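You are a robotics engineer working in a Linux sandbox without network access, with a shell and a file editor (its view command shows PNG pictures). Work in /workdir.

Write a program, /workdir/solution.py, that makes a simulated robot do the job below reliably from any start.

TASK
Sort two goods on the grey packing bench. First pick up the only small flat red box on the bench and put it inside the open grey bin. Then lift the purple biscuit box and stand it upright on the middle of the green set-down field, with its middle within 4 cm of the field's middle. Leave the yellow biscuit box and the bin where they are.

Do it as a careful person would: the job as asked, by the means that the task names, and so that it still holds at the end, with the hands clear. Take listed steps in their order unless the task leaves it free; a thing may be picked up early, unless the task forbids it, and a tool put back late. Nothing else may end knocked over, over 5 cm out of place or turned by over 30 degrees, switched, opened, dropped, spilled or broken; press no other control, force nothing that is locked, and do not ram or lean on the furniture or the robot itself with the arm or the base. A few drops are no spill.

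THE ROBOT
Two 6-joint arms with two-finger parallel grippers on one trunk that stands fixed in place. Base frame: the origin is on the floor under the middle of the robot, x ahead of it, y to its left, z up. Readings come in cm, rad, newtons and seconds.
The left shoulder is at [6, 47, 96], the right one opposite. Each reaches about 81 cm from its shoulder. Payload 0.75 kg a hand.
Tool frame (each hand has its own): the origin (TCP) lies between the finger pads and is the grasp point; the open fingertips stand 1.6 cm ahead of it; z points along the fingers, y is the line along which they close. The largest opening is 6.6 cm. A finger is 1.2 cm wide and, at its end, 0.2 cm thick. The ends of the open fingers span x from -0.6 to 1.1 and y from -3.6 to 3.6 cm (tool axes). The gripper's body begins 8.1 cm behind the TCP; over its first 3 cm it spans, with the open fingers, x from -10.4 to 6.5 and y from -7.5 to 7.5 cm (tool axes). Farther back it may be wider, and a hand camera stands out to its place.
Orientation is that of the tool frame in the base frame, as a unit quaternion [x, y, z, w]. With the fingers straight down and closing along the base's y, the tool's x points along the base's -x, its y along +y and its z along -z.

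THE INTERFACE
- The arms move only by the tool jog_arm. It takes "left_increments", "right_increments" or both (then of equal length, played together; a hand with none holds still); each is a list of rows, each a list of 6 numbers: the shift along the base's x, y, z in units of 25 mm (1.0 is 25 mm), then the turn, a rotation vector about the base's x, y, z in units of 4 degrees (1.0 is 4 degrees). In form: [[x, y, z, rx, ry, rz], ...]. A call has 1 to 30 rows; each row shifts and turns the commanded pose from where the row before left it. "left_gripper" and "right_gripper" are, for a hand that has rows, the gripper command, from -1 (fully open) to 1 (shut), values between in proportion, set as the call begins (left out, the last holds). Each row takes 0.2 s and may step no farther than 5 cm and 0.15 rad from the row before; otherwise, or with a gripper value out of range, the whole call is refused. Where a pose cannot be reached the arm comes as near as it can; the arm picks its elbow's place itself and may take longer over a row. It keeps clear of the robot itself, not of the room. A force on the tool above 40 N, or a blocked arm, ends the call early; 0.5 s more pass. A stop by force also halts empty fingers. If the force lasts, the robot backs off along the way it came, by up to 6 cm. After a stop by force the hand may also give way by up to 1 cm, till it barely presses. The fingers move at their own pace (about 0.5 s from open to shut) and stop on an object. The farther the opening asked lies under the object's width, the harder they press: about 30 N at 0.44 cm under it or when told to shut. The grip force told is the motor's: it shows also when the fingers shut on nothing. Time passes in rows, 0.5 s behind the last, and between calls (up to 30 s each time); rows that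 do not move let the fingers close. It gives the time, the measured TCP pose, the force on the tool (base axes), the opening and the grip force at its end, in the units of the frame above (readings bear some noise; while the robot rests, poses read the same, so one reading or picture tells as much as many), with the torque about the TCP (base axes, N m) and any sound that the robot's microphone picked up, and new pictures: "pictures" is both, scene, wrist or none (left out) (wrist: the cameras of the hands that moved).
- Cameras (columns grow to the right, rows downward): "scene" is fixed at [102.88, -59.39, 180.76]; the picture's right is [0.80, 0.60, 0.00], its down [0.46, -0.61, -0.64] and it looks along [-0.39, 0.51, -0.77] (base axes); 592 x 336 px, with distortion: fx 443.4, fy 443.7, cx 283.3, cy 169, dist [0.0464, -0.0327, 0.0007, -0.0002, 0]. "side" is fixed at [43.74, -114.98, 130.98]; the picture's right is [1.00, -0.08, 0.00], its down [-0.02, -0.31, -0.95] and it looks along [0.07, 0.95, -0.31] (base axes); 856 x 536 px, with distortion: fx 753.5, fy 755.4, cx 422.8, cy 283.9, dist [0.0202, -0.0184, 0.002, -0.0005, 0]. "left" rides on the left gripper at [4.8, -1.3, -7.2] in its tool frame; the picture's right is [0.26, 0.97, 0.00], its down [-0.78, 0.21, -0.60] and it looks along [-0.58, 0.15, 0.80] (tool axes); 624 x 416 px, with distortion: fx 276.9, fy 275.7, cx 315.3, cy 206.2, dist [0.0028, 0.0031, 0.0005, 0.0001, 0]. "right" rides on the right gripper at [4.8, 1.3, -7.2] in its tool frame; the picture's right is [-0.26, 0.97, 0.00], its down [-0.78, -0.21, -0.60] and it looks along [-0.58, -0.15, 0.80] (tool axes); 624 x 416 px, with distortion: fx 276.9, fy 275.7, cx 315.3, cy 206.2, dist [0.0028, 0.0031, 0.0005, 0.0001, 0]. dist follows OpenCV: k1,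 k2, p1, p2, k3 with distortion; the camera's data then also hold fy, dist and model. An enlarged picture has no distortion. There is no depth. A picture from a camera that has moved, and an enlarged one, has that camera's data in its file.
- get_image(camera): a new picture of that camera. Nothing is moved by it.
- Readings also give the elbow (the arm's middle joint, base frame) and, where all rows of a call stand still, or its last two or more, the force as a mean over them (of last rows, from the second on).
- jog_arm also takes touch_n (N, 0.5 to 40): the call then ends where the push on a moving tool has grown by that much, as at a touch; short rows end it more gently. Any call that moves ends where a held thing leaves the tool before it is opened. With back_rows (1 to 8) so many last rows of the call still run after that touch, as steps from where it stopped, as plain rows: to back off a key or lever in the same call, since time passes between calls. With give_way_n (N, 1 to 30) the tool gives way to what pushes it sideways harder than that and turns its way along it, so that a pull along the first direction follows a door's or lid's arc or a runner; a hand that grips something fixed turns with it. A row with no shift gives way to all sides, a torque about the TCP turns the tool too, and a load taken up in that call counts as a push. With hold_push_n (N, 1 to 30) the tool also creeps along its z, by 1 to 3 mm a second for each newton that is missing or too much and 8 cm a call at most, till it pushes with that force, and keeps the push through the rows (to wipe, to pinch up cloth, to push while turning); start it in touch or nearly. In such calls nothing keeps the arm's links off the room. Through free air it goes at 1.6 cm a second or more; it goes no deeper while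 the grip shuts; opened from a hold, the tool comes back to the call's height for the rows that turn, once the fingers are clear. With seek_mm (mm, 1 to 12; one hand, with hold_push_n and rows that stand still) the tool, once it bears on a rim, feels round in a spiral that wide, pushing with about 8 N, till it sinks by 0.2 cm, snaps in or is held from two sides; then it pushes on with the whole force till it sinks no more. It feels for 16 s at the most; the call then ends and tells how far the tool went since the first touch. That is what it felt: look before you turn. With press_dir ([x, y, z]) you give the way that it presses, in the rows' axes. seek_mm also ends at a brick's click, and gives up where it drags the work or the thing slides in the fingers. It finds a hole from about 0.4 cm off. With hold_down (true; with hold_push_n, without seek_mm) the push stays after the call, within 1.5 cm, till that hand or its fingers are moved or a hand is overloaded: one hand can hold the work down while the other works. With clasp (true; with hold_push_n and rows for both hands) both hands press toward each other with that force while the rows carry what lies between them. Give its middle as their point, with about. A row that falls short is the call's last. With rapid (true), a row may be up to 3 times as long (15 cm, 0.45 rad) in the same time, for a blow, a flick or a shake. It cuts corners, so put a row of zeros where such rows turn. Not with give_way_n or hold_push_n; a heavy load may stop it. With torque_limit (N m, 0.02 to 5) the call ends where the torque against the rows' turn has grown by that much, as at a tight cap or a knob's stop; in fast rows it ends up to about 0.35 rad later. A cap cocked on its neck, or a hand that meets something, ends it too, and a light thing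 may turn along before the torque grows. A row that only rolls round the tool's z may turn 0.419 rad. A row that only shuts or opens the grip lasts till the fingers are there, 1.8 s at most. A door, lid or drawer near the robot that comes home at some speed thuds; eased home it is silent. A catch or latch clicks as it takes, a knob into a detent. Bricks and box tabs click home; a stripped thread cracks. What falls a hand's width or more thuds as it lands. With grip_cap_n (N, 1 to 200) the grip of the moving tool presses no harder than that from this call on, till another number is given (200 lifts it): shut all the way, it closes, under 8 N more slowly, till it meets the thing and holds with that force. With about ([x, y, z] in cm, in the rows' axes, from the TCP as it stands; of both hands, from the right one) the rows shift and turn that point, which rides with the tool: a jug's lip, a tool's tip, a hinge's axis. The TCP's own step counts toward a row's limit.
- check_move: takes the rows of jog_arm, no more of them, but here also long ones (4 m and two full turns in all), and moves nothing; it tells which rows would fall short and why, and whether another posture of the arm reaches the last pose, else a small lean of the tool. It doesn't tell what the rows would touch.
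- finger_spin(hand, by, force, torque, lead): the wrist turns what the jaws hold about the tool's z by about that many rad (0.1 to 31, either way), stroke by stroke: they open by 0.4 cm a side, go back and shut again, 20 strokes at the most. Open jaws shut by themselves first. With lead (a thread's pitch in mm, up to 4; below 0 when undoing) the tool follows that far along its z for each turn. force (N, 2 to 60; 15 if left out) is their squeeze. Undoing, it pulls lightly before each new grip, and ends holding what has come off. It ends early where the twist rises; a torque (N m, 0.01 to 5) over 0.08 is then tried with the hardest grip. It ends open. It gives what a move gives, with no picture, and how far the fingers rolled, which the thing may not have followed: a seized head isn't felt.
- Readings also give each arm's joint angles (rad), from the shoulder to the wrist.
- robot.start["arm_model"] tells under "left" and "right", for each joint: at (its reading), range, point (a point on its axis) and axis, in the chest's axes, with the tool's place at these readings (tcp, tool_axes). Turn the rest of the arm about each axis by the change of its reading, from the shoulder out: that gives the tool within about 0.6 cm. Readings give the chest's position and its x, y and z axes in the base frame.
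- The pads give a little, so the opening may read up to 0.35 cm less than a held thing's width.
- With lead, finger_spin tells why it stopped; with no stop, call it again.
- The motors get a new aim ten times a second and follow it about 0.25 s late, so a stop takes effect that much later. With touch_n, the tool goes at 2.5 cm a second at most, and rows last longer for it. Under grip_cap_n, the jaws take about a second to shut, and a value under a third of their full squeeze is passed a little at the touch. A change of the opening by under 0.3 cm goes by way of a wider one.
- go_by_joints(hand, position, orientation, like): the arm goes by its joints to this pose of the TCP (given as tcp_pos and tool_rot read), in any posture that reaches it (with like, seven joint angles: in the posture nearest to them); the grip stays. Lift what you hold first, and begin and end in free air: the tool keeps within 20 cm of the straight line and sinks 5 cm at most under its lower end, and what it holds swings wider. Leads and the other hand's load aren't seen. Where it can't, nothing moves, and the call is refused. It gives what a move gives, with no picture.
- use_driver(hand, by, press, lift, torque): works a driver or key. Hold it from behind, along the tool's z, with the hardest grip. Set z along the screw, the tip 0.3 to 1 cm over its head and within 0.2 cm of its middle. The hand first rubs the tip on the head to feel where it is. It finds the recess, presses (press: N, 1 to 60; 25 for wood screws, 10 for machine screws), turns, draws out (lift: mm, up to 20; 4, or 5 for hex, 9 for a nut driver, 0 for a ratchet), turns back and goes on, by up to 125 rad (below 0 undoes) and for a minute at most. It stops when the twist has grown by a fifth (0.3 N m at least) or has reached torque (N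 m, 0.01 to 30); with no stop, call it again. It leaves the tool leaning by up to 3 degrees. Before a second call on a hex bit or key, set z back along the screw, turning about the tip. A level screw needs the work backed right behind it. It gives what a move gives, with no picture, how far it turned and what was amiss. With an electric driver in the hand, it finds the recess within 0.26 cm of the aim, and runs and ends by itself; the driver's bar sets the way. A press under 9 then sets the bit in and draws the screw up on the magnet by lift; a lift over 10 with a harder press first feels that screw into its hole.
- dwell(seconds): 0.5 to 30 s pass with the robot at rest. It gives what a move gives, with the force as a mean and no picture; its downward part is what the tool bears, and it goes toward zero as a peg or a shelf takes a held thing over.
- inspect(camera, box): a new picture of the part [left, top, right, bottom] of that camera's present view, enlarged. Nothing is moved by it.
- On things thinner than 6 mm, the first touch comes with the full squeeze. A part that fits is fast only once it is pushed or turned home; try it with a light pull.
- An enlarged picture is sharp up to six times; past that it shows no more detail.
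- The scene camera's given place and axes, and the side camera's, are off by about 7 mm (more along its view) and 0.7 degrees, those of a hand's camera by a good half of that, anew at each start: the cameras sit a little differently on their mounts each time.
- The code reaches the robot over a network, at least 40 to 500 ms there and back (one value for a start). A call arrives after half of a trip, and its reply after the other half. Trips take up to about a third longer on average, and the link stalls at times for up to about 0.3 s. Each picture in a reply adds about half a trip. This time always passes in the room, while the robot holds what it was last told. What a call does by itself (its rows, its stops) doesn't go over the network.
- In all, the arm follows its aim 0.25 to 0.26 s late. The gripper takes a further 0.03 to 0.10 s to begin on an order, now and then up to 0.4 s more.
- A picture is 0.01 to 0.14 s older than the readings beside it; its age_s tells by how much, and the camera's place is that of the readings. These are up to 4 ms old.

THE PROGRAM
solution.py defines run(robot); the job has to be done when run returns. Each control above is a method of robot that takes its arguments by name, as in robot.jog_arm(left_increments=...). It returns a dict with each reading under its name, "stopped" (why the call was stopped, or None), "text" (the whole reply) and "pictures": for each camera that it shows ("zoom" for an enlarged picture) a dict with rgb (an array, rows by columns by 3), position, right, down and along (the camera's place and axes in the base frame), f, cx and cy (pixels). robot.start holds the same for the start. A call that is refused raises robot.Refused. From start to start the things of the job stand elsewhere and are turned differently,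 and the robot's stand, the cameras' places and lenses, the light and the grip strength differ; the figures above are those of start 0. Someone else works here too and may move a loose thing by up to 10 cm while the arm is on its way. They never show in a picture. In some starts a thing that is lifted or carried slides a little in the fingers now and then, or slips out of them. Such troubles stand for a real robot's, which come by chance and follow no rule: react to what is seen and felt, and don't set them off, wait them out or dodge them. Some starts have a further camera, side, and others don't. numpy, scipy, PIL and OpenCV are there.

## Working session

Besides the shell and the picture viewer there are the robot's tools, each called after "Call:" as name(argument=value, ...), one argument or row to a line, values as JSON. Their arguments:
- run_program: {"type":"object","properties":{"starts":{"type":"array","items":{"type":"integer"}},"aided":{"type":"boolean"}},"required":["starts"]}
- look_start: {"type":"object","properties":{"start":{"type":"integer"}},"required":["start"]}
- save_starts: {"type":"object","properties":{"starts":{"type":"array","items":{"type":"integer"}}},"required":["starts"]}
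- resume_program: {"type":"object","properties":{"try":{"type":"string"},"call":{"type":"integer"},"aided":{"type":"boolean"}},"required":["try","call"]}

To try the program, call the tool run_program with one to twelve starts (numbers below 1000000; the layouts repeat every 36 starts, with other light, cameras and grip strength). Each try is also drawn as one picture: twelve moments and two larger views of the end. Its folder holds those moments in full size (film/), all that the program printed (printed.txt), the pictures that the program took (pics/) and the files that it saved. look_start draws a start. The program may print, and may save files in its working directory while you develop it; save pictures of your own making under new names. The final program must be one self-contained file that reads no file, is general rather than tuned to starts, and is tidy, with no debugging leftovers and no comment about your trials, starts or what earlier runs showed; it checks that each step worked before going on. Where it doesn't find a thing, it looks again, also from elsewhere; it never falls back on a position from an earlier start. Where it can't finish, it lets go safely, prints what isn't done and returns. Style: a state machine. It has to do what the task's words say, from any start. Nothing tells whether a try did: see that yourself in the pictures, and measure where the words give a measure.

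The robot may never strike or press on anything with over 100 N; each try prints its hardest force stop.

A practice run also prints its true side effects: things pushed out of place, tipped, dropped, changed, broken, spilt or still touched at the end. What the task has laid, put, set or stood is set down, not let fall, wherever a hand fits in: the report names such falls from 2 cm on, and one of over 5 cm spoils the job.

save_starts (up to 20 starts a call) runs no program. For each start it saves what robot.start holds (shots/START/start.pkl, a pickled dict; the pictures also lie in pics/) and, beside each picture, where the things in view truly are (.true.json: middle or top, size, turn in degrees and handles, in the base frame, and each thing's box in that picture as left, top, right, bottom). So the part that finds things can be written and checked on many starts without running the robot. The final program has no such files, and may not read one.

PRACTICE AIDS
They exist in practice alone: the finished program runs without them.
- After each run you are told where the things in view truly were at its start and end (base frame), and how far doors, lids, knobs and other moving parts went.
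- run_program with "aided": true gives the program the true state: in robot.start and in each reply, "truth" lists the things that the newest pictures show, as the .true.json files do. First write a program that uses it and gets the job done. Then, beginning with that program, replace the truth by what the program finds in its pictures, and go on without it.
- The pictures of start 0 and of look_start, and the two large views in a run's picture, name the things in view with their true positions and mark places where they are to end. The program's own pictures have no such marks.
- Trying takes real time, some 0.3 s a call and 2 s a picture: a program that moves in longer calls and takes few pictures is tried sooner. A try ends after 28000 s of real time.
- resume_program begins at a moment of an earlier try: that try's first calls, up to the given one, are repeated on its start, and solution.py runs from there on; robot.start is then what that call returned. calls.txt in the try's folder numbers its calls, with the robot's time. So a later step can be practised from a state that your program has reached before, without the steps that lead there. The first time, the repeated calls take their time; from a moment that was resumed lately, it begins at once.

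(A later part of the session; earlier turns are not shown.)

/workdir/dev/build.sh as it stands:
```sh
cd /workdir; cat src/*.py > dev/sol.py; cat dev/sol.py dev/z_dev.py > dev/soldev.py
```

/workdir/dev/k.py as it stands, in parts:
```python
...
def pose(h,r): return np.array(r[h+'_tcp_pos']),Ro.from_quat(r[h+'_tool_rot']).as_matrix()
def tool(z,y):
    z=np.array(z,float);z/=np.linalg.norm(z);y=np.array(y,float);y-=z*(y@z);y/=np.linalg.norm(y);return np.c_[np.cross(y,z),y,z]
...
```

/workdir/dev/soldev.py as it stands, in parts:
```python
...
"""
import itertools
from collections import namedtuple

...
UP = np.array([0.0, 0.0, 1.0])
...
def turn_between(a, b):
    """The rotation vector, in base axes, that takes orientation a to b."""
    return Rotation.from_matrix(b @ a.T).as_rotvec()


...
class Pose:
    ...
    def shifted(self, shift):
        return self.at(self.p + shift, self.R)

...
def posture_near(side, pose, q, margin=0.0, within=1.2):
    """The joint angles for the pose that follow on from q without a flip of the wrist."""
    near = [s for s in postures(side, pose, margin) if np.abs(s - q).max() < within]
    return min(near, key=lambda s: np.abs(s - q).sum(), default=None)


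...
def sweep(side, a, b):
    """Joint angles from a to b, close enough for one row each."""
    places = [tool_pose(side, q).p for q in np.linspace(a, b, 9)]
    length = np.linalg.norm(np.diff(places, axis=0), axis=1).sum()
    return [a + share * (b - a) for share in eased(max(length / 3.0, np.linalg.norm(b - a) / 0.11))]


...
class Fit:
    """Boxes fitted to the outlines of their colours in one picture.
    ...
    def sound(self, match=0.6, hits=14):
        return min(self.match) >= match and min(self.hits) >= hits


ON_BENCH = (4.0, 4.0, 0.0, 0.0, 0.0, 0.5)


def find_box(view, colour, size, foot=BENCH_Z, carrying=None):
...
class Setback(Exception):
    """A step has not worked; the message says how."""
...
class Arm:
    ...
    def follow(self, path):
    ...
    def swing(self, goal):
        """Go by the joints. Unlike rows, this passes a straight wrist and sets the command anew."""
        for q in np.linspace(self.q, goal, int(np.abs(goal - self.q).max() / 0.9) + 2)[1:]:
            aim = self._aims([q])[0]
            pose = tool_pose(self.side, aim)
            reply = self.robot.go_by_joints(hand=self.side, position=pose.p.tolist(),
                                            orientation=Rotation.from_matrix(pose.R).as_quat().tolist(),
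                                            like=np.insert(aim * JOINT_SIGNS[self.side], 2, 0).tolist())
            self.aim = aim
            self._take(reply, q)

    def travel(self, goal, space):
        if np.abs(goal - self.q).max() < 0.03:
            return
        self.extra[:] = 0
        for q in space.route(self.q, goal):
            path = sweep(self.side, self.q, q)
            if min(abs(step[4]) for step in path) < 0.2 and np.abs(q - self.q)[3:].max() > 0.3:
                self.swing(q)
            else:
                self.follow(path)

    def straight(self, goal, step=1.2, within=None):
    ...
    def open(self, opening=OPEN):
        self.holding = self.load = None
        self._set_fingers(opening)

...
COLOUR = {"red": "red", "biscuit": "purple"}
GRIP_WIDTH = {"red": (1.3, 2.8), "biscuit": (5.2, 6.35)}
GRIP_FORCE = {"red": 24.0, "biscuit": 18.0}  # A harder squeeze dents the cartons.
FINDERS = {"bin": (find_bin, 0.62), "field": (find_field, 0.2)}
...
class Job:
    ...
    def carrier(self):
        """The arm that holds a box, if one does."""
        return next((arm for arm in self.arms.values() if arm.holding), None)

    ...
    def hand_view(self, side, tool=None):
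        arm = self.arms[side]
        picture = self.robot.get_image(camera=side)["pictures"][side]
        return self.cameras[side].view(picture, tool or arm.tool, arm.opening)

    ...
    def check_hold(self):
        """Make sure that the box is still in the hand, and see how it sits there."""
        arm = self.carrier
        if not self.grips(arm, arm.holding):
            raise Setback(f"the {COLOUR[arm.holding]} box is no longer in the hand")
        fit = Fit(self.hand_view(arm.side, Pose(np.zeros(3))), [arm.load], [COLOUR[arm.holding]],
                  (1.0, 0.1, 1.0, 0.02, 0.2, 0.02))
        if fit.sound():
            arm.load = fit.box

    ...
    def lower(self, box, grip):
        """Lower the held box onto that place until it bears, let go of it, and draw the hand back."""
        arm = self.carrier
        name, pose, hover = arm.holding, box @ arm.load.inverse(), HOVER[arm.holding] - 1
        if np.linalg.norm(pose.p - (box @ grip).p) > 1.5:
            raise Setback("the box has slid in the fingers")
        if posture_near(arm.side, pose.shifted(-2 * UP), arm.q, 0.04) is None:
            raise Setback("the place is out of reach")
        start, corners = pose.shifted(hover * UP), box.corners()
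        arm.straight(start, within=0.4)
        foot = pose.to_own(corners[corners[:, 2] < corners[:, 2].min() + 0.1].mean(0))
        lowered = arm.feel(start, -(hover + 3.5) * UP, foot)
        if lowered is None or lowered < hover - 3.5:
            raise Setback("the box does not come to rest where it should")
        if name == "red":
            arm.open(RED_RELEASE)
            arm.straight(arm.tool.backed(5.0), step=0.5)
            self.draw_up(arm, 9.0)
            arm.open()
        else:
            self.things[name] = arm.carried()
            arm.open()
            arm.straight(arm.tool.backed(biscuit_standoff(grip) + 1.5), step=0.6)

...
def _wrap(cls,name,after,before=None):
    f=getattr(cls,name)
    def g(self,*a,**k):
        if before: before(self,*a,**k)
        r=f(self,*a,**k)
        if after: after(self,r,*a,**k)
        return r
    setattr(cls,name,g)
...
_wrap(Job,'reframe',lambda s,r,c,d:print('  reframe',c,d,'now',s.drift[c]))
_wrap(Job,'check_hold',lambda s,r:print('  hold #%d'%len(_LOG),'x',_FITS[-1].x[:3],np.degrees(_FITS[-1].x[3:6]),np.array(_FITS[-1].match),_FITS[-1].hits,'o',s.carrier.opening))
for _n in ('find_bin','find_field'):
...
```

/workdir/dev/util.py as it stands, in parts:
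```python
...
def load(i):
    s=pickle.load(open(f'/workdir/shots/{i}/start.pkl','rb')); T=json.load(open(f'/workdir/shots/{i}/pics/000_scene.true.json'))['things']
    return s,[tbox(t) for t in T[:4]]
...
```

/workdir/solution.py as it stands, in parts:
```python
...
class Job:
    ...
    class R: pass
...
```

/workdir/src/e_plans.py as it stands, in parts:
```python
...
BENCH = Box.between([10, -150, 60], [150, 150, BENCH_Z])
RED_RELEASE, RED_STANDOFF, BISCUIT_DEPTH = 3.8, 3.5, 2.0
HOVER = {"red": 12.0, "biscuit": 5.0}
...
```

Call:
resume_program(
  try="014_start18",
  call=22,
)

```text
start 18: the program ran to its end; ended at 73 s after 22 calls; force stops 0; side effects: red box is still touched; picture: runs/016_start18/film.png
truly, at the start (base frame, cm): small red box middle [53.1, -15.7, 88.5], turned -17.0 degrees; grey order bin middle [51.5, 26.2, 81.2], turned -145.0 degrees; biscuit box middle [53.1, -15.7, 82.0], turned -107.0 degrees; green set-down field top [64.5, -23.0, 76.5], turned -90.0 degrees; front clamp lever middle [68.3, -86.0, 84.1], turned to -25.0 degrees (shut -25.0, open 25.0)
truly, at the end (base frame, cm): small red box middle [56.5, -7.4, 103.1], turned 3.0 degrees; grey order bin middle [51.5, 26.2, 81.2], turned -145.0 degrees; biscuit box middle [53.1, -15.7, 82.0], turned -107.0 degrees; green set-down field top [64.5, -23.0, 76.5], turned -90.0 degrees; shipping box lid middle [84.2, -23.0, 85.3], turned to -0.0 degrees (shut 0.0, open 112.0)
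truly, parts that move: front clamp lever turns from -25 (shut) to 25 (open) degrees: -25 at the start, -25 to -25 on the way, -25 at the end; shipping box lid turns from 0 (shut) to 112 (open) degrees: -0 at the start, -0 to -0 on the way, -0 at the end; start button slides from 0 (shut) to 5 (open) mm: -0 at the start, -0 to -0 on the way, -0 at the end; stop button slides from 0 (shut) to 5 (open) mm: -0 at the start, -0 to -0 on the way, -0 at the end; main switch turns from 0 (shut) to 90 (open) degrees: 90 at the start, 90 to 90 on the way, 90 at the end; jog button slides from 0 (shut) to 5 (open) mm: -0 at the start, -0 to -0 on the way, -0 at the end
[ 1.06  0.7   1.66 -1.77  1.41  0.79] 1.91
q1 [ 0.67  0.36  1.55 -1.48  0.7   0.27] [ 59.8  -20.75 105.81] True [ 0.    0.01  0.    0.    0.   -0.  ] 1.92
q2 [ 0.97  0.16  1.55 -1.48  0.7   0.27] [ 47.88  -8.59 117.23] True [ 0.    0.05 -0.01  0.01  0.   -0.01] 1.92
q4 [ 0.97  0.36  1.55 -1.08  0.7   0.27] [ 47.5   -6.54 101.18] True [-0.    0.01  0.    0.01  0.   -0.01] 1.92
q6 [ 0.97  0.36  1.55 -1.48  0.7  -0.23] [ 49.64  -6.02 105.81] True [ 0.    0.01  0.01  0.01 -0.   -0.  ] 1.92
q5 .3 [ 0.97  0.36  1.55 -1.48  0.3   0.27] [ 46.06   1.04 105.13] True [-0.    0.01 -0.    0.    0.01 -0.  ] 1.92
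q5 0 [ 0.97  0.36  1.55 -1.48  0.    0.27] [ 41.78   5.21 105.34] True [ 0.    0.01 -0.   -0.04  0.01  0.05] 1.92
q5 -.4 [ 0.97  0.36  1.55 -1.48 -0.4   0.27] [ 34.67   8.56 106.53] False [ 0.01  0.    0.    0.01  1.1  -0.01] 1.92
ref [ 0.88  0.47  1.43 -1.28 -0.04 -0.19] [ 47.63   4.56 104.11] False [ 0.1  -0.11  0.12 -0.19  0.74  0.46] 1.92
ref half [ 0.93  0.41  1.49 -1.38  0.33  0.04] [ 49.21  -0.23 103.84] True [ 0.01  0.01  0.01  0.01  0.02 -0.01] 1.92
ref twice [ 0.79  0.58  1.31 -1.08 -0.78 -0.65] [ 43.28   8.25 110.25] False [ 0.18 -0.21  0.24 -0.4   1.48  0.92] 1.92
ref2 [ 0.95  0.39  1.61 -1.09 -0.07 -0.4 ] [ 41.41   4.64 101.28] False [ 0.02 -0.03 -0.06 -0.39  0.77  0.67] 1.92
ref2 twice [ 0.93  0.42  1.67 -0.7  -0.84 -1.07] [ 34.75   7.6  109.34] False [ 0.04 -0.06 -0.12 -0.77  1.54  1.34] 1.92
ref up [ 0.88  0.2   1.43 -1.28 -0.04 -0.19] [ 44.73   1.05 121.49] False [ 0.09  0.16  0.12 -0.2   0.74  0.46] 1.92
```

```bash
cd /workdir && python - <<'E'
import re
def sub(f,a,b):
    s=open(f).read(); assert s.count(a)==1,(f,a,s.count(a)); open(f,'w').write(s.replace(a,b))
sub('src/d_motion.py','''            path = sweep(self.side, self.q, q)
            if min(abs(step[4]) for step in path) < 0.2 and np.abs(q - self.q)[3:].max() > 0.3:
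                self.swing(q)
            else:
                self.follow(path)
''','''            least_bend = min(abs(step[4]) for step in sweep(self.side, self.q, q))
            if least_bend < 0.2 and np.abs(q - self.q)[3:].max() > 0.3:
                with contextlib.suppress(self.robot.Refused):
                    self.swing(q)
                    continue
            self.follow(sweep(self.side, self.q, q))
''')
sub('src/d_motion.py','"""Go by the joints. Unlike rows, this passes a straight wrist and sets the command anew."""','"""Go by the joints. Unlike rows, this is sure of a straight wrist and sets the command anew."""')
sub('src/a_geometry.py','import itertools\n','import contextlib\nimport itertools\n')
sub('src/f_job.py','''        if posture_near(arm.side, pose.shifted(-2 * UP), arm.q, 0.04) is None:
            raise Setback("the place is out of reach")
        start, corners = pose.shifted(hover * UP), box.corners()
''','''        start, corners = pose.shifted(hover * UP), box.corners()
        if any(posture_near(arm.side, end, arm.q, 0.07) is None for end in (start, pose.shifted(-UP))):
            raise Setback("the place is out of reach")
''')
sub('src/f_job.py','''        fit = Fit(self.hand_view(arm.side, Pose(np.zeros(3))), [arm.load], [COLOUR[arm.holding]],
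                  (1.0, 0.1, 1.0, 0.02, 0.2, 0.02))
        if fit.sound():
''','''        view = self.hand_view(arm.side, Pose(np.zeros(3)))
        fit = max((Fit(view, [arm.load.shifted([0, 0, slide])], [COLOUR[arm.holding]], IN_JAWS)
                   for slide in (0.0, 1.2, 2.4)), key=lambda fit: fit.score)
        if fit.sound():
''')
sub('src/b_vision.py','ON_BENCH = (4.0, 4.0, 0.0, 0.0, 0.0, 0.5)\n','ON_BENCH = (4.0, 4.0, 0.0, 0.0, 0.0, 0.5)\nIN_JAWS = (1.0, 0.1, 1.0, 0.02, 0.2, 0.02)\n')
sub('src/f_job.py','{"red": 24.0, "biscuit": 18.0}','{"red": 28.0, "biscuit": 21.0}')
sub('src/e_plans.py','3.8, 3.5, 2.0','3.8, 3.5, 3.0')
sub('dev/z_dev.py',"""_wrap(Job,'check_hold',lambda s,r:print('  hold #%d'%len(_LOG),'x',_FITS[-1].x[:3],np.degrees(_FITS[-1].x[3:6]),np.array(_FITS[-1].match),_FITS[-1].hits,'o',s.carrier.opening))""",
"""_B=[None]
def _held(s,r):
    f=max(_FITS[-3:],key=lambda f:f.score); print('  hold #%d'%len(_LOG),s.carrier.holding,'d',f.box.p-_B[0].p,np.degrees(turn_between(_B[0].R,f.box.R)),np.array(f.match),f.hits,'o',s.carrier.opening,'down',-s.carrier.tool.R[2])
_wrap(Job,'check_hold',_held,lambda s:_B.__setitem__(0,s.carrier.load))""")
E
sh dev/build.sh; cp dev/soldev.py solution.py; cd dev; cat p1.py; timeout 550 python p1.py
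```

```text
from util import *
class FA:
    def __init__(s,side): s.side=side; s.q=np.array([0.3*(1 if side=='left' else -1),-0.45,1.75,0,1.75,0]); s.opening=6.6; s.load=None
def setup(i,move=None):
    s,T=load(i); tr=json.load(open(f'/workdir/shots/{i}/pics/000_scene.true.json'))['things']
    things=dict(red=T[0],bin=T[1],biscuit=T[2],field=T[3])
    things['yellow']=Box.standing(T[3].p[:2]+[-2,65],0,[15,15,11])
    arms={h:FA(h) for h in OTHER}; cams={h:HandCamera(s['pictures'][h],tool_pose(h,q_of(h,s))) for h in OTHER}
    return Planner(things,arms,cams)
def gd(g):
    z=g.R[:,2]; return 'hd%4.0f p%s'%(np.degrees(np.arctan2(z[1],z[0])),np.round(g.to_base([0,0,1.6])[:2],1))
def slope(p): return np.degrees(np.arccos(abs(p.box.R[2,2])))
if __name__=='__main__':
  for i in [int(a) for a in sys.argv[1:]] or range(36):
    P=setup(i); t0=time.time(); pk=P.pinch(); t1=time.time(); out='%2d '%i
    if pk is None: out+='NO PINCH'
    else:
        out+='%s %.1f %s'%(pk.side[0],pk.cost,gd(pk.grip)); lay=P.lay(pk.side,pk.grip)
        if not lay or lay.cost>3.5:
            P.arms[pk.side].q=pk.q; ho=P.hand_over(pk.side,pk.grip); P.arms[pk.side]=FA(pk.side)
            if ho: out+=' pass %.1f %.1f %s %s'%(ho[0].cost,ho[1].cost,ho[0].box.p,gd(ho[1].grip)); lay=P.lay(ho[1].side,ho[1].grip)
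            else: out+=' NO PASS'
        out+=' lay %s %.1f sl %.0f'%(lay.side[0],lay.cost,slope(lay)) if lay else ' NO LAY'
    t2=time.time(); del P.things['red']; mv=P.move_biscuit(); t3=time.time()
    out+=' | B %s %.1f %.1f tilt %.0f d %.0f'%(mv[0].side[0],mv[0].cost,mv[1].cost,np.degrees(np.arccos(-mv[0].grip.R[2,2])),np.linalg.norm((mv[1].box.p-P.things['field'].p)[:2])) if mv else ' NO B'
    print(out,'t %.0f %.0f %.0f'%(t1-t0,t2-t1,t3-t2),flush=True)
 0 r 3.9 hd   0 p[-3.5  0. ] pass 0.1 4.6 [ 37.   0. 100.] hd 135 p[ 3. -0.] lay l 3.5 sl 73 | B r 1.2 0.4 tilt 42 d 0 t 6 26 1
 1 r 3.9 hd 180 p[ 3.5 -0. ] pass 0.1 1.5 [ 37.   0. 100.] hd   0 p[-3.  0.] lay l 1.1 sl 51 | B r 0.6 0.4 tilt 30 d 0 t 3 3 1
 2 r 5.4 hd -45 p[-4.   2.5] pass 0.2 5.0 [ 30.   0. 100.] hd  60 p[-3.  -2.5] lay l 3.9 sl 73 | B r 0.7 0.8 tilt 30 d 0 t 6 17 1
 3 r 4.1 hd 180 p[ 3.5 -0. ] pass 0.1 1.5 [ 44.  14. 106.] hd   0 p[-3.  0.] lay l 1.2 sl 51 | B r 1.3 0.3 tilt 30 d 0 t 14 3 1
 4 r 4.2 hd 165 p[ 3.6 -0. ] pass 0.1 1.6 [ 44. -14. 100.] hd   0 p[-3.  0.] lay l 1.1 sl 51 | B r 0.3 0.7 tilt 15 d 0 t 2 3 0
 5 r 3.8 hd   0 p[-3.5  0. ] pass 0.1 3.7 [ 30.  14. 100.] hd-155 p[ 3. -0.] lay l 3.0 sl 67 | B r 0.5 0.9 tilt 15 d 0 t 1 13 1
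 6 r 4.6 hd-150 p[3.8 2.5] pass 0.2 1.6 [ 37.   0. 106.] hd   0 p[-3.  0.] lay l 1.1 sl 51 | B r 0.6 0.6 tilt 30 d 0 t 5 4 1
 7 r 4.3 hd  15 p[-3.6  0. ] pass 0.1 1.6 [ 30.   0. 100.] hd 180 p[ 3. -0.] lay l 1.3 sl 67 | B r 1.4 0.7 tilt 30 d 0 t 9 3 1
 8 r 6.5 hd -60 p[-4.1  0. ] pass 0.2 1.7 [ 44.   0. 106.] hd 180 p[ 3. -0.] lay l 1.1 sl 51 | B r 0.8 0.8 tilt 30 d 0 t 4 4 1
 9 r 3.9 hd   0 p[-3.5  0. ] pass 0.1 1.5 [ 37.  14. 100.] hd 180 p[ 3. -0.] lay l 1.1 sl 51 | B l 2.0 1.7 tilt 30 d 18 t 4 3 12
10 r 4.3 hd 165 p[ 3.6 -0. ] pass 0.2 5.0 [ 44.   0. 106.] hd  60 p[-3.  -2.5] lay l 3.8 sl 73 | B r 1.1 0.9 tilt 30 d 0 t 5 15 0
11 r 5.0 hd 150 p[ 3.8 -2.5] pass 0.2 1.6 [ 44.  14. 106.] hd   0 p[-3.  0.] lay l 1.1 sl 51 | B r 0.5 0.6 tilt 15 d 0 t 5 6 2
12 l 2.0 hd   0 p[-3.5  0. ] lay l 1.6 sl 60 | B r 1.1 0.8 tilt 30 d 0 t 2 0 1
13 r 4.3 hd  15 p[-3.6  0. ] pass 0.1 1.6 [ 37.   0. 100.] hd 180 p[ 3. -0.] lay l 1.3 sl 60 | B l 0.4 0.8 tilt 15 d 31 t 4 4 20
14 l 1.7 hd 180 p[ 3.5 -0. ] lay l 1.3 sl 60 | B r 1.0 0.4 tilt 30 d 0 t 3 0 0
15 l 4.5 hd 165 p[ 3.6 -2.5] lay l 1.4 sl 73 | B r 0.7 0.5 tilt 30 d 0 t 6 0 1
16 l 5.6 hd-120 p[4.1 2.5] lay l 2.8 sl 73 | B r 0.3 0.5 tilt 15 d 0 t 17 1 2
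17 l 3.3 hd 180 p[3.5 2.5] lay l 1.2 sl 60 | B r 0.7 0.3 tilt 30 d 0 t 3 0 1
18 l 3.7 hd -15 p[-3.6  2.5] lay l 1.4 sl 73 | B r 0.7 0.7 tilt 30 d 0 t 3 0 2
19 r 4.1 hd   0 p[-3.5  0. ] pass 0.3 1.6 [ 44.  14. 100.] hd 180 p[ 3. -0.] lay l 1.1 sl 51 | B r 0.5 0.7 tilt 30 d 0 t 3 6 1
20 r 3.8 hd 180 p[ 3.5 -0. ] pass 0.2 2.8 [ 44.   0. 100.] hd   0 p[-3.  0.] lay l 2.3 sl 51 | B r 0.4 0.7 tilt 15 d 0 t 6 4 2
21 l 2.3 hd   0 p[-3.5  0. ] lay l 1.2 sl 60 | B r 0.5 0.6 tilt 15 d 0 t 2 0 1
22 r 3.9 hd   0 p[-3.5  0. ] pass 0.1 2.0 [ 30.   0. 100.] hd 155 p[ 3. -0.] lay l 1.4 sl 67 | B r 1.9 0.5 tilt 42 d 0 t 1 5 1
23 l 3.7 hd  30 p[-3.9  0. ] lay l 1.3 sl 67 | B r 0.6 0.2 tilt 15 d 0 t 7 0 0
24 r 4.2 hd -15 p[-3.6  0. ] pass 0.2 1.5 [ 44.  14. 106.] hd 180 p[ 3. -0.] lay l 1.1 sl 51 | B r 0.5 0.6 tilt 15 d 0 t 2 3 1
25 r 4.3 hd -15 p[-3.6  0. ] pass 0.1 1.5 [ 44.  14. 106.] hd 180 p[ 3. -0.] lay l 1.1 sl 51 | B r 1.2 0.2 tilt 42 d 0 t 1 3 0
26 l 1.7 hd   0 p[-3.6  0. ] lay l 1.2 sl 60 | B r 1.5 0.7 tilt 30 d 0 t 2 0 0
27 l 3.7 hd-165 p[ 3.6 -0. ] lay l 1.6 sl 51 | B r 0.9 0.3 tilt 30 d 0 t 2 0 1
28 r 5.4 hd -45 p[-4.   2.5] pass 0.1 2.9 [ 44. -14. 100.] hd 180 p[ 3. -0.] lay l 2.4 sl 51 | B r 0.5 0.6 tilt 30 d 0 t 7 4 1
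29 l 3.9 hd 180 p[3.5 2.5] lay l 1.2 sl 60 | B r 0.3 0.5 tilt 15 d 0 t 2 0 0
30 r 4.2 hd -15 p[-3.6  0. ] pass 0.2 1.6 [ 44.  14. 106.] hd 180 p[ 3. -0.] lay l 1.1 sl 51 | B r 0.7 0.7 tilt 15 d 0 t 2 4 1
31 r 3.9 hd   0 p[-3.5  0. ] pass 0.1 1.4 [ 37.  14. 100.] hd 180 p[ 3. -0.] lay l 1.1 sl 51 | B l 1.4 1.5 tilt 30 d 31 t 1 3 13
32 r 3.9 hd 180 p[ 3.5 -0. ] pass 0.2 1.5 [ 37.  14. 100.] hd   0 p[-3.  0.] lay l 1.1 sl 51 | B r 0.8 0.7 tilt 30 d 0 t 1 2 1
33 r 3.8 hd   0 p[-3.5  0. ] pass 0.2 1.6 [ 37.   0. 106.] hd 180 p[ 3. -0.] lay l 1.1 sl 51 | B r 0.7 0.6 tilt 30 d 0 t 6 3 1
34 r 3.8 hd 180 p[ 3.5 -0. ] pass 0.2 2.1 [ 44.   0. 100.] hd   0 p[-3.  0.] lay l 1.6 sl 51 | B r 0.3 0.5 tilt 15 d 0 t 2 4 1
35 r 4.7 hd 150 p[ 3.8 -2.5] pass 0.2 1.6 [ 44.  14. 106.] hd   0 p[-3.  0.] lay l 1.2 sl 51 | B r 0.5 0.5 tilt 15 d 0 t 3 4 0
```

```bash
cd /workdir && sh dev/build.sh && cmp dev/soldev.py solution.py && grep -n "contextlib\|IN_JAWS\|GRIP_FORCE =\|BISCUIT_DEPTH =" src/*.py; ls runs | tail -4; cp dev/sol.py dev/sol017.py
```

```text
src/a_geometry.py:8:import contextlib
src/b_vision.py:215:IN_JAWS = (1.0, 0.1, 1.0, 0.02, 0.2, 0.02)
src/d_motion.py:134:                with contextlib.suppress(self.robot.Refused):
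src/e_plans.py:6:RED_RELEASE, RED_STANDOFF, BISCUIT_DEPTH = 3.8, 3.5, 3.0
src/f_job.py:5:GRIP_FORCE = {"red": 28.0, "biscuit": 21.0}  # A harder squeeze dents the cartons.
src/f_job.py:186:        fit = max((Fit(view, [arm.load.shifted([0, 0, slide])], [COLOUR[arm.holding]], IN_JAWS)
014_start21
014_start9
015_start18
016_start18
```

Call:
run_program(
  starts=[16,18,19,22,23,24,25,26,27,28,29,30],
)

```text
start 16: the program ran to its end; ended at 226 s after 144 calls; force stops 0; side effects: none; picture: runs/017_start16/film.png
truly, at the start (base frame, cm): small red box middle [27.7, -13.3, 88.5], turned 30.0 degrees; grey order bin middle [44.8, 26.2, 81.2], turned -135.0 degrees; biscuit box middle [27.7, -13.3, 82.0], turned -60.0 degrees; green set-down field top [54.5, -18.0, 76.5], turned -90.0 degrees
truly, at the end (base frame, cm): small red box middle [47.8, 24.2, 78.0], turned 125.0 degrees; grey order bin middle [44.8, 26.2, 81.2], turned -135.0 degrees; biscuit box middle [54.3, -17.0, 82.0], turned 3.0 degrees; green set-down field top [54.5, -18.0, 76.5], turned -90.0 degrees; biscuit box middle [52.0, 58.4, 82.0], turned -84.0 degrees
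truly, parts that move: check scale tare button slides from 0 (shut) to 2 (open) mm: -0 at the start, -0 to -0 on the way, -0 at the end; shipping box lid turns from 0 (shut) to 112 (open) degrees: -0 at the start, -0 to -0 on the way, -0 at the end; start button slides from 0 (shut) to 5 (open) mm: -0 at the start, -0 to -0 on the way, -0 at the end; stop button slides from 0 (shut) to 5 (open) mm: -0 at the start, -0 to -0 on the way, -0 at the end; main switch turns from 0 (shut) to 90 (open) degrees: 90 at the start, 90 to 90 on the way, 90 at the end
stand_biscuit: the right arm was stopped: stopped in row 5 (right hand): the held thing left the tool; the commanded pose is now the measured one
The red box is in the bin and the purple box stands on the field.
su pir ror lar su grb stb re su grb stb su t=225

start 18: the program ran to its end; ended at 218 s after 144 calls; force stops 0; side effects: none; picture: runs/017_start18/film.png
truly, at the start (base frame, cm): small red box middle [53.1, -15.7, 88.5], turned -17.0 degrees; grey order bin middle [51.5, 26.2, 81.2], turned -145.0 degrees; biscuit box middle [53.1, -15.7, 82.0], turned -107.0 degrees; green set-down field top [64.5, -23.0, 76.5], turned -90.0 degrees; front clamp lever middle [68.3, -86.0, 84.1], turned to -25.0 degrees (shut -25.0, open 25.0)
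truly, at the end (base frame, cm): small red box middle [53.7, 22.4, 78.0], turned 123.0 degrees; grey order bin middle [51.5, 26.2, 81.2], turned -145.0 degrees; biscuit box middle [64.5, -23.3, 82.0], turned -135.0 degrees; green set-down field top [64.5, -23.0, 76.5], turned -90.0 degrees
truly, parts that move: front clamp lever turns from -25 (shut) to 25 (open) degrees: -25 at the start, -25 to -25 on the way, -25 at the end; shipping box lid turns from 0 (shut) to 112 (open) degrees: -0 at the start, -0 to -0 on the way, -0 at the end; start button slides from 0 (shut) to 5 (open) mm: -0 at the start, -0 to -0 on the way, -0 at the end; stop button slides from 0 (shut) to 5 (open) mm: -0 at the start, -0 to -0 on the way, -0 at the end; main switch turns from 0 (shut) to 90 (open) degrees: 90 at the start, 90 to 90 on the way, 90 at the end; jog button slides from 0 (shut) to 5 (open) mm: -0 at the start, -0 to -0 on the way, -0 at the end; reset button slides from 0 (shut) to 5 (open) mm: -0 at the start, -0 to -0 on the way, -0 at the end; emergency stop knob slides from 0 (shut) to 13 (open) mm: 0 at the start, 0 to 0 on the way, 0 at the end
grip_biscuit: the purple box is no longer where the right hand saw it
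The red box is in the bin and the purple box stands on the field.
su pir ror par ror lar su grb re su grb stb su t=217

start 19: the program ran to its end; ended at 200 s after 110 calls; force stops 0; side effects: none; picture: runs/017_start19/film.png
truly, at the start (base frame, cm): small red box middle [31.1, -30.8, 88.5], turned 119.0 degrees; grey order bin middle [45.2, 10.6, 81.2], turned 17.0 degrees; biscuit box middle [31.1, -30.8, 82.0], turned 29.0 degrees; green set-down field top [59.5, -18.0, 76.5], turned -90.0 degrees
truly, at the end (base frame, cm): small red box middle [47.8, 4.5, 78.0], turned 17.0 degrees; grey order bin middle [45.5, 10.8, 81.2], turned 18.0 degrees; biscuit box middle [59.5, -18.4, 82.0], turned 179.0 degrees; green set-down field top [59.5, -18.0, 76.5], turned -90.0 degrees
truly, parts that move: stop button slides from 0 (shut) to 5 (open) mm: -0 at the start, -0 to -0 on the way, -0 at the end; jog button slides from 0 (shut) to 5 (open) mm: -0 at the start, -0 to -0 on the way, -0 at the end; start button slides from 0 (shut) to 5 (open) mm: -0 at the start, -0 to -0 on the way, -0 at the end; reset button slides from 0 (shut) to 5 (open) mm: -0 at the start, -0 to -0 on the way, -0 at the end; emergency stop knob slides from 0 (shut) to 13 (open) mm: 0 at the start, 0 to 0 on the way, 0 at the end; lane selector turns from -60 (shut) to 60 (open) degrees: -60 at the start, -60 to -60 on the way, -60 at the end; front clamp lever turns from -25 (shut) to 25 (open) degrees: -25 at the start, -25 to -25 on the way, -25 at the end; direction selector turns from -45 (shut) to 45 (open) degrees: 45 at the start, 45 to 45 on the way, 45 at the end
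The red box is in the bin and the purple box stands on the field.
su pir ror lar su grb stb su t=197

start 22: the program ran to its end; ended at 174 s after 124 calls; force stops 0; side effects: none; picture: runs/017_start22/film.png
truly, at the start (base frame, cm): small red box middle [48.4, -13.8, 88.5], turned 42.0 degrees; grey order bin middle [57.3, 21.0, 81.2], turned 144.0 degrees; biscuit box middle [48.4, -13.8, 82.0], turned -48.0 degrees; green set-down field top [64.5, -13.0, 76.5], turned -90.0 degrees
truly, at the end (base frame, cm): small red box middle [54.6, 18.3, 78.0], turned -130.0 degrees; grey order bin middle [57.3, 21.0, 81.2], turned 144.0 degrees; biscuit box middle [64.8, -13.5, 82.0], turned 2.0 degrees; green set-down field top [64.5, -13.0, 76.5], turned -90.0 degrees; biscuit box middle [56.1, 54.0, 82.0], turned -84.0 degrees
truly, parts that move: front clamp lever turns from -25 (shut) to 25 (open) degrees: -25 at the start, -25 to -25 on the way, -25 at the end; reset button slides from 0 (shut) to 5 (open) mm: -0 at the start, -0 to -0 on the way, -0 at the end; emergency stop knob slides from 0 (shut) to 13 (open) mm: 0 at the start, 0 to 0 on the way, 0 at the end; jog button slides from 0 (shut) to 5 (open) mm: -0 at the start, -0 to -0 on the way, -0 at the end; stop button slides from 0 (shut) to 5 (open) mm: -0 at the start, -0 to -0 on the way, -0 at the end; start button slides from 0 (shut) to 5 (open) mm: -0 at the start, -0 to -0 on the way, -0 at the end; lane selector turns from -60 (shut) to 60 (open) degrees: -60 at the start, -60 to -60 on the way, -60 at the end; direction selector turns from -45 (shut) to 45 (open) degrees: 45 at the start, 45 to 45 on the way, 45 at the end
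The red box is in the bin and the purple box stands on the field.
su pir ror par ror lar su grb stb su t=173

start 23: the program ran to its end; ended at 185 s after 111 calls; force stops 0; side effects: none; picture: runs/017_start23/film.png
truly, at the start (base frame, cm): small red box middle [47.1, -2.8, 88.5], turned -58.0 degrees; grey order bin middle [45.7, 28.1, 81.2], turned 152.0 degrees; biscuit box middle [47.1, -2.8, 82.0], turned -148.0 degrees; green set-down field top [59.5, -23.0, 76.5], turned -90.0 degrees
truly, at the end (base frame, cm): small red box middle [48.0, 31.3, 78.0], turned -113.0 degrees; grey order bin middle [45.7, 28.1, 81.2], turned 152.0 degrees; biscuit box middle [59.5, -24.1, 82.0], turned -179.0 degrees; green set-down field top [59.5, -23.0, 76.5], turned -90.0 degrees; biscuit box middle [57.0, 54.4, 82.0], turned -84.0 degrees
truly, parts that move: check scale tare button slides from 0 (shut) to 2 (open) mm: -0 at the start, -0 to -0 on the way, -0 at the end; shipping box lid turns from 0 (shut) to 112 (open) degrees: -0 at the start, -0 to -0 on the way, -0 at the end; start button slides from 0 (shut) to 5 (open) mm: -0 at the start, -0 to -0 on the way, -0 at the end; stop button slides from 0 (shut) to 5 (open) mm: -0 at the start, -0 to -0 on the way, -0 at the end; main switch turns from 0 (shut) to 90 (open) degrees: 90 at the start, 90 to 90 on the way, 90 at the end; jog button slides from 0 (shut) to 5 (open) mm: -0 at the start, -0 to -0 on the way, -0 at the end; lane selector turns from -60 (shut) to 60 (open) degrees: -60 at the start, -60 to -60 on the way, -60 at the end
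The red box is in the bin and the purple box stands on the field.
su pir ror lar su grb stb su t=183

start 24: the program ran to its end; ended at 182 s after 119 calls; force stops 0; side effects: none; picture: runs/017_start24/film.png
truly, at the start (base frame, cm): small red box middle [40.7, -8.8, 88.5], turned 122.0 degrees; grey order bin middle [45.2, 17.3, 81.2], turned -160.0 degrees; biscuit box middle [40.7, -8.8, 82.0], turned 33.0 degrees; green set-down field top [59.5, -18.0, 76.5], turned -90.0 degrees
truly, at the end (base frame, cm): small red box middle [46.7, 11.9, 78.0], turned 106.0 degrees; grey order bin middle [45.2, 17.3, 81.2], turned -160.0 degrees; biscuit box middle [59.8, -17.5, 82.0], turned -1.0 degrees; green set-down field top [59.5, -18.0, 76.5], turned -90.0 degrees; biscuit box middle [53.6, 49.0, 82.0], turned -84.0 degrees
truly, parts that move: start button slides from 0 (shut) to 5 (open) mm: -0 at the start, -0 to -0 on the way, -0 at the end; shipping box lid turns from 0 (shut) to 112 (open) degrees: -0 at the start, -0 to -0 on the way, -0 at the end; stop button slides from 0 (shut) to 5 (open) mm: -0 at the start, -0 to -0 on the way, -0 at the end; main switch turns from 0 (shut) to 90 (open) degrees: 90 at the start, 90 to 90 on the way, 90 at the end; jog button slides from 0 (shut) to 5 (open) mm: -0 at the start, -0 to -0 on the way, -0 at the end; lane selector turns from -60 (shut) to 60 (open) degrees: -60 at the start, -60 to -60 on the way, -60 at the end; reset button slides from 0 (shut) to 5 (open) mm: -0 at the start, -0 to -0 on the way, -0 at the end
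The red box is in the bin and the purple box stands on the field.
su pir ror par ror lar su grb stb su t=181

start 25: the program ran to its end; ended at 218 s after 123 calls; force stops 0; side effects: none; picture: runs/017_start25/film.png
truly, at the start (base frame, cm): small red box middle [54.8, -5.0, 88.5], turned 90.0 degrees; grey order bin middle [56.4, 15.9, 81.2], turned -105.0 degrees; biscuit box middle [54.8, -5.0, 82.0], turned 0.0 degrees; green set-down field top [64.5, -18.0, 76.5], turned -90.0 degrees
truly, at the end (base frame, cm): small red box middle [61.9, 14.6, 78.0], turned 162.0 degrees; grey order bin middle [56.4, 15.9, 81.2], turned -105.0 degrees; biscuit box middle [65.4, -19.2, 82.0], turned -2.0 degrees; green set-down field top [64.5, -18.0, 76.5], turned -90.0 degrees
truly, parts that move: shipping box lid turns from 0 (shut) to 112 (open) degrees: -0 at the start, -0 to -0 on the way, -0 at the end; start button slides from 0 (shut) to 5 (open) mm: -0 at the start, -0 to -0 on the way, -0 at the end; stop button slides from 0 (shut) to 5 (open) mm: -0 at the start, -0 to -0 on the way, -0 at the end; main switch turns from 0 (shut) to 90 (open) degrees: 90 at the start, 90 to 90 on the way, 90 at the end; jog button slides from 0 (shut) to 5 (open) mm: -0 at the start, -0 to -0 on the way, -0 at the end; lane selector turns from -60 (shut) to 60 (open) degrees: -60 at the start, -60 to -60 on the way, -60 at the end; reset button slides from 0 (shut) to 5 (open) mm: -0 at the start, -0 to -0 on the way, -0 at the end
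The red box is in the bin and the purple box stands on the field.
su pir ror par ror lar su grb stb su t=217

start 26: the program ran to its end; ended at 150 s after 107 calls; force stops 0; side effects: none; picture: runs/017_start26/film.png
truly, at the start (base frame, cm): small red box middle [43.4, -12.1, 88.5], turned -51.0 degrees; grey order bin middle [49.2, 18.2, 81.2], turned 59.0 degrees; biscuit box middle [43.4, -12.1, 82.0], turned -142.0 degrees; green set-down field top [64.5, -18.0, 76.5], turned -90.0 degrees
truly, at the end (base frame, cm): small red box middle [51.1, 16.6, 78.0], turned -32.0 degrees; grey order bin middle [49.2, 18.2, 81.2], turned 58.0 degrees; biscuit box middle [64.6, -18.4, 82.0], turned 180.0 degrees; green set-down field top [64.5, -18.0, 76.5], turned -90.0 degrees
truly, parts that move: shipping box lid turns from 0 (shut) to 112 (open) degrees: -0 at the start, -0 to -0 on the way, -0 at the end; start button slides from 0 (shut) to 5 (open) mm: -0 at the start, -0 to -0 on the way, -0 at the end; stop button slides from 0 (shut) to 5 (open) mm: -0 at the start, -0 to -0 on the way, -0 at the end; main switch turns from 0 (shut) to 90 (open) degrees: 90 at the start, 90 to 90 on the way, 90 at the end; jog button slides from 0 (shut) to 5 (open) mm: -0 at the start, -0 to -0 on the way, -0 at the end; lane selector turns from -60 (shut) to 60 (open) degrees: -60 at the start, -60 to -60 on the way, -60 at the end; reset button slides from 0 (shut) to 5 (open) mm: -0 at the start, -0 to -0 on the way, -0 at the end
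The red box is in the bin and the purple box stands on the field.
su pir ror lar su grb stb su t=148

start 27: the program ran to its end; ended at 148 s after 108 calls; force stops 0; side effects: none; picture: runs/017_start27/film.png
truly, at the start (base frame, cm): small red box middle [51.9, -17.0, 88.5], turned 102.0 degrees; grey order bin middle [62.3, 22.4, 81.2], turned -6.0 degrees; biscuit box middle [51.9, -17.0, 82.0], turned 12.0 degrees; green set-down field top [59.5, -13.0, 76.5], turned -90.0 degrees
truly, at the end (base frame, cm): small red box middle [62.5, 24.9, 78.0], turned 81.0 degrees; grey order bin middle [62.3, 22.4, 81.2], turned -6.0 degrees; biscuit box middle [60.3, -13.1, 82.0], turned -4.0 degrees; green set-down field top [59.5, -13.0, 76.5], turned -90.0 degrees; biscuit box middle [57.0, 49.4, 82.0], turned -84.0 degrees
truly, parts that move: shipping box lid turns from 0 (shut) to 112 (open) degrees: -0 at the start, -0 to -0 on the way, -0 at the end; start button slides from 0 (shut) to 5 (open) mm: -0 at the start, -0 to -0 on the way, -0 at the end; stop button slides from 0 (shut) to 5 (open) mm: -0 at the start, -0 to -0 on the way, -0 at the end; main switch turns from 0 (shut) to 90 (open) degrees: 90 at the start, 90 to 90 on the way, 90 at the end; jog button slides from 0 (shut) to 5 (open) mm: -0 at the start, -0 to -0 on the way, -0 at the end; lane selector turns from -60 (shut) to 60 (open) degrees: -60 at the start, -60 to -60 on the way, -60 at the end; reset button slides from 0 (shut) to 5 (open) mm: -0 at the start, -0 to -0 on the way, -0 at the end
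The red box is in the bin and the purple box stands on the field.
su pir ror lar su grb stb su t=148

start 28: the program ran to its end; ended at 182 s after 122 calls; force stops 0; side effects: none; picture: runs/017_start28/film.png
truly, at the start (base frame, cm): small red box middle [35.9, -24.6, 88.5], turned 161.0 degrees; grey order bin middle [63.4, 15.2, 81.2], turned -139.0 degrees; biscuit box middle [35.9, -24.6, 82.0], turned 71.0 degrees; green set-down field top [59.5, -18.0, 76.5], turned -90.0 degrees; start button middle [74.0, -38.8, 82.9], slid to -0.0 (shut 0.0, open 0.5); stop button middle [74.0, -45.0, 82.9], slid to -0.0 (shut 0.0, open 0.5); jog button middle [74.0, -51.2, 82.9], slid to -0.0 (shut 0.0, open 0.5); shipping box lid middle [79.2, -18.0, 85.3], turned to -0.0 degrees (shut 0.0, open 112.0)
truly, at the end (base frame, cm): small red box middle [65.1, 13.5, 78.0], turned 135.0 degrees; grey order bin middle [63.4, 15.2, 81.2], turned -139.0 degrees; biscuit box middle [59.7, -18.3, 82.0], turned -180.0 degrees; green set-down field top [59.5, -18.0, 76.5], turned -90.0 degrees; biscuit box middle [57.0, 43.2, 82.0], turned -84.0 degrees
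truly, parts that move: start button slides from 0 (shut) to 5 (open) mm: -0 at the start, -0 to -0 on the way, -0 at the end; stop button slides from 0 (shut) to 5 (open) mm: -0 at the start, -0 to -0 on the way, -0 at the end; jog button slides from 0 (shut) to 5 (open) mm: -0 at the start, -0 to -0 on the way, -0 at the end; shipping box lid turns from 0 (shut) to 112 (open) degrees: -0 at the start, -0 to -0 on the way, -0 at the end; reset button slides from 0 (shut) to 5 (open) mm: -0 at the start, -0 to -0 on the way, -0 at the end; main switch turns from 0 (shut) to 90 (open) degrees: 90 at the start, 90 to 90 on the way, 90 at the end; lane selector turns from -60 (shut) to 60 (open) degrees: -60 at the start, -60 to -60 on the way, -60 at the end; emergency stop knob slides from 0 (shut) to 13 (open) mm: 0 at the start, 0 to 0 on the way, 0 at the end
The red box is in the bin and the purple box stands on the field.
su pir ror par ror lar su grb stb su t=182

start 29: the program ran to its end; ended at 150 s after 103 calls; force stops 0; side effects: none; picture: runs/017_start29/film.png
truly, at the start (base frame, cm): small red box middle [38.8, -13.7, 88.5], turned 122.0 degrees; grey order bin middle [44.1, 19.7, 81.2], turned 97.0 degrees; biscuit box middle [38.8, -13.7, 82.0], turned 32.0 degrees; green set-down field top [59.5, -23.0, 76.5], turned -90.0 degrees
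truly, at the end (base frame, cm): small red box middle [49.4, 20.0, 78.0], turned -167.0 degrees; grey order bin middle [44.1, 19.7, 81.2], turned 97.0 degrees; biscuit box middle [59.9, -22.5, 82.0], turned 3.0 degrees; green set-down field top [59.5, -23.0, 76.5], turned -90.0 degrees; biscuit box middle [57.0, 47.9, 82.0], turned -84.0 degrees
truly, parts that move: check scale tare button slides from 0 (shut) to 2 (open) mm: -0 at the start, -0 to -0 on the way, -0 at the end; shipping box lid turns from 0 (shut) to 112 (open) degrees: -0 at the start, -0 to -0 on the way, -0 at the end; start button slides from 0 (shut) to 5 (open) mm: -0 at the start, -0 to -0 on the way, -0 at the end; stop button slides from 0 (shut) to 5 (open) mm: -0 at the start, -0 to -0 on the way, -0 at the end; main switch turns from 0 (shut) to 90 (open) degrees: 90 at the start, 90 to 90 on the way, 90 at the end; jog button slides from 0 (shut) to 5 (open) mm: -0 at the start, -0 to -0 on the way, -0 at the end; lane selector turns from -60 (shut) to 60 (open) degrees: -60 at the start, -60 to -60 on the way, -60 at the end; reset button slides from 0 (shut) to 5 (open) mm: -0 at the start, -0 to -0 on the way, -0 at the end
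The red box is in the bin and the purple box stands on the field.
su pir ror lar su grb stb su t=149

start 30: the program ran to its end; ended at 193 s after 119 calls; force stops 0; side effects: none; picture: runs/017_start30/film.png
truly, at the start (base frame, cm): small red box middle [25.0, -7.0, 88.5], turned 153.0 degrees; grey order bin middle [34.9, 17.0, 81.2], turned -99.0 degrees; biscuit box middle [25.0, -7.0, 82.0], turned 63.0 degrees; green set-down field top [54.5, -13.0, 76.5], turned -90.0 degrees
truly, at the end (base frame, cm): small red box middle [39.5, 16.5, 78.0], turned 174.0 degrees; grey order bin middle [34.9, 17.0, 81.2], turned -99.0 degrees; biscuit box middle [54.7, -13.6, 82.0], turned 179.0 degrees; green set-down field top [54.5, -13.0, 76.5], turned -90.0 degrees; biscuit box middle [45.4, 54.0, 82.0], turned -84.0 degrees
truly, parts that move: shipping box lid turns from 0 (shut) to 112 (open) degrees: -0 at the start, -0 to -0 on the way, -0 at the end; start button slides from 0 (shut) to 5 (open) mm: -0 at the start, -0 to -0 on the way, -0 at the end; stop button slides from 0 (shut) to 5 (open) mm: -0 at the start, -0 to -0 on the way, -0 at the end; jog button slides from 0 (shut) to 5 (open) mm: -0 at the start, -0 to -0 on the way, -0 at the end; reset button slides from 0 (shut) to 5 (open) mm: -0 at the start, -0 to -0 on the way, -0 at the end
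The red box is in the bin and the purple box stands on the field.
su pir ror par ror lar su grb stb su t=192
```

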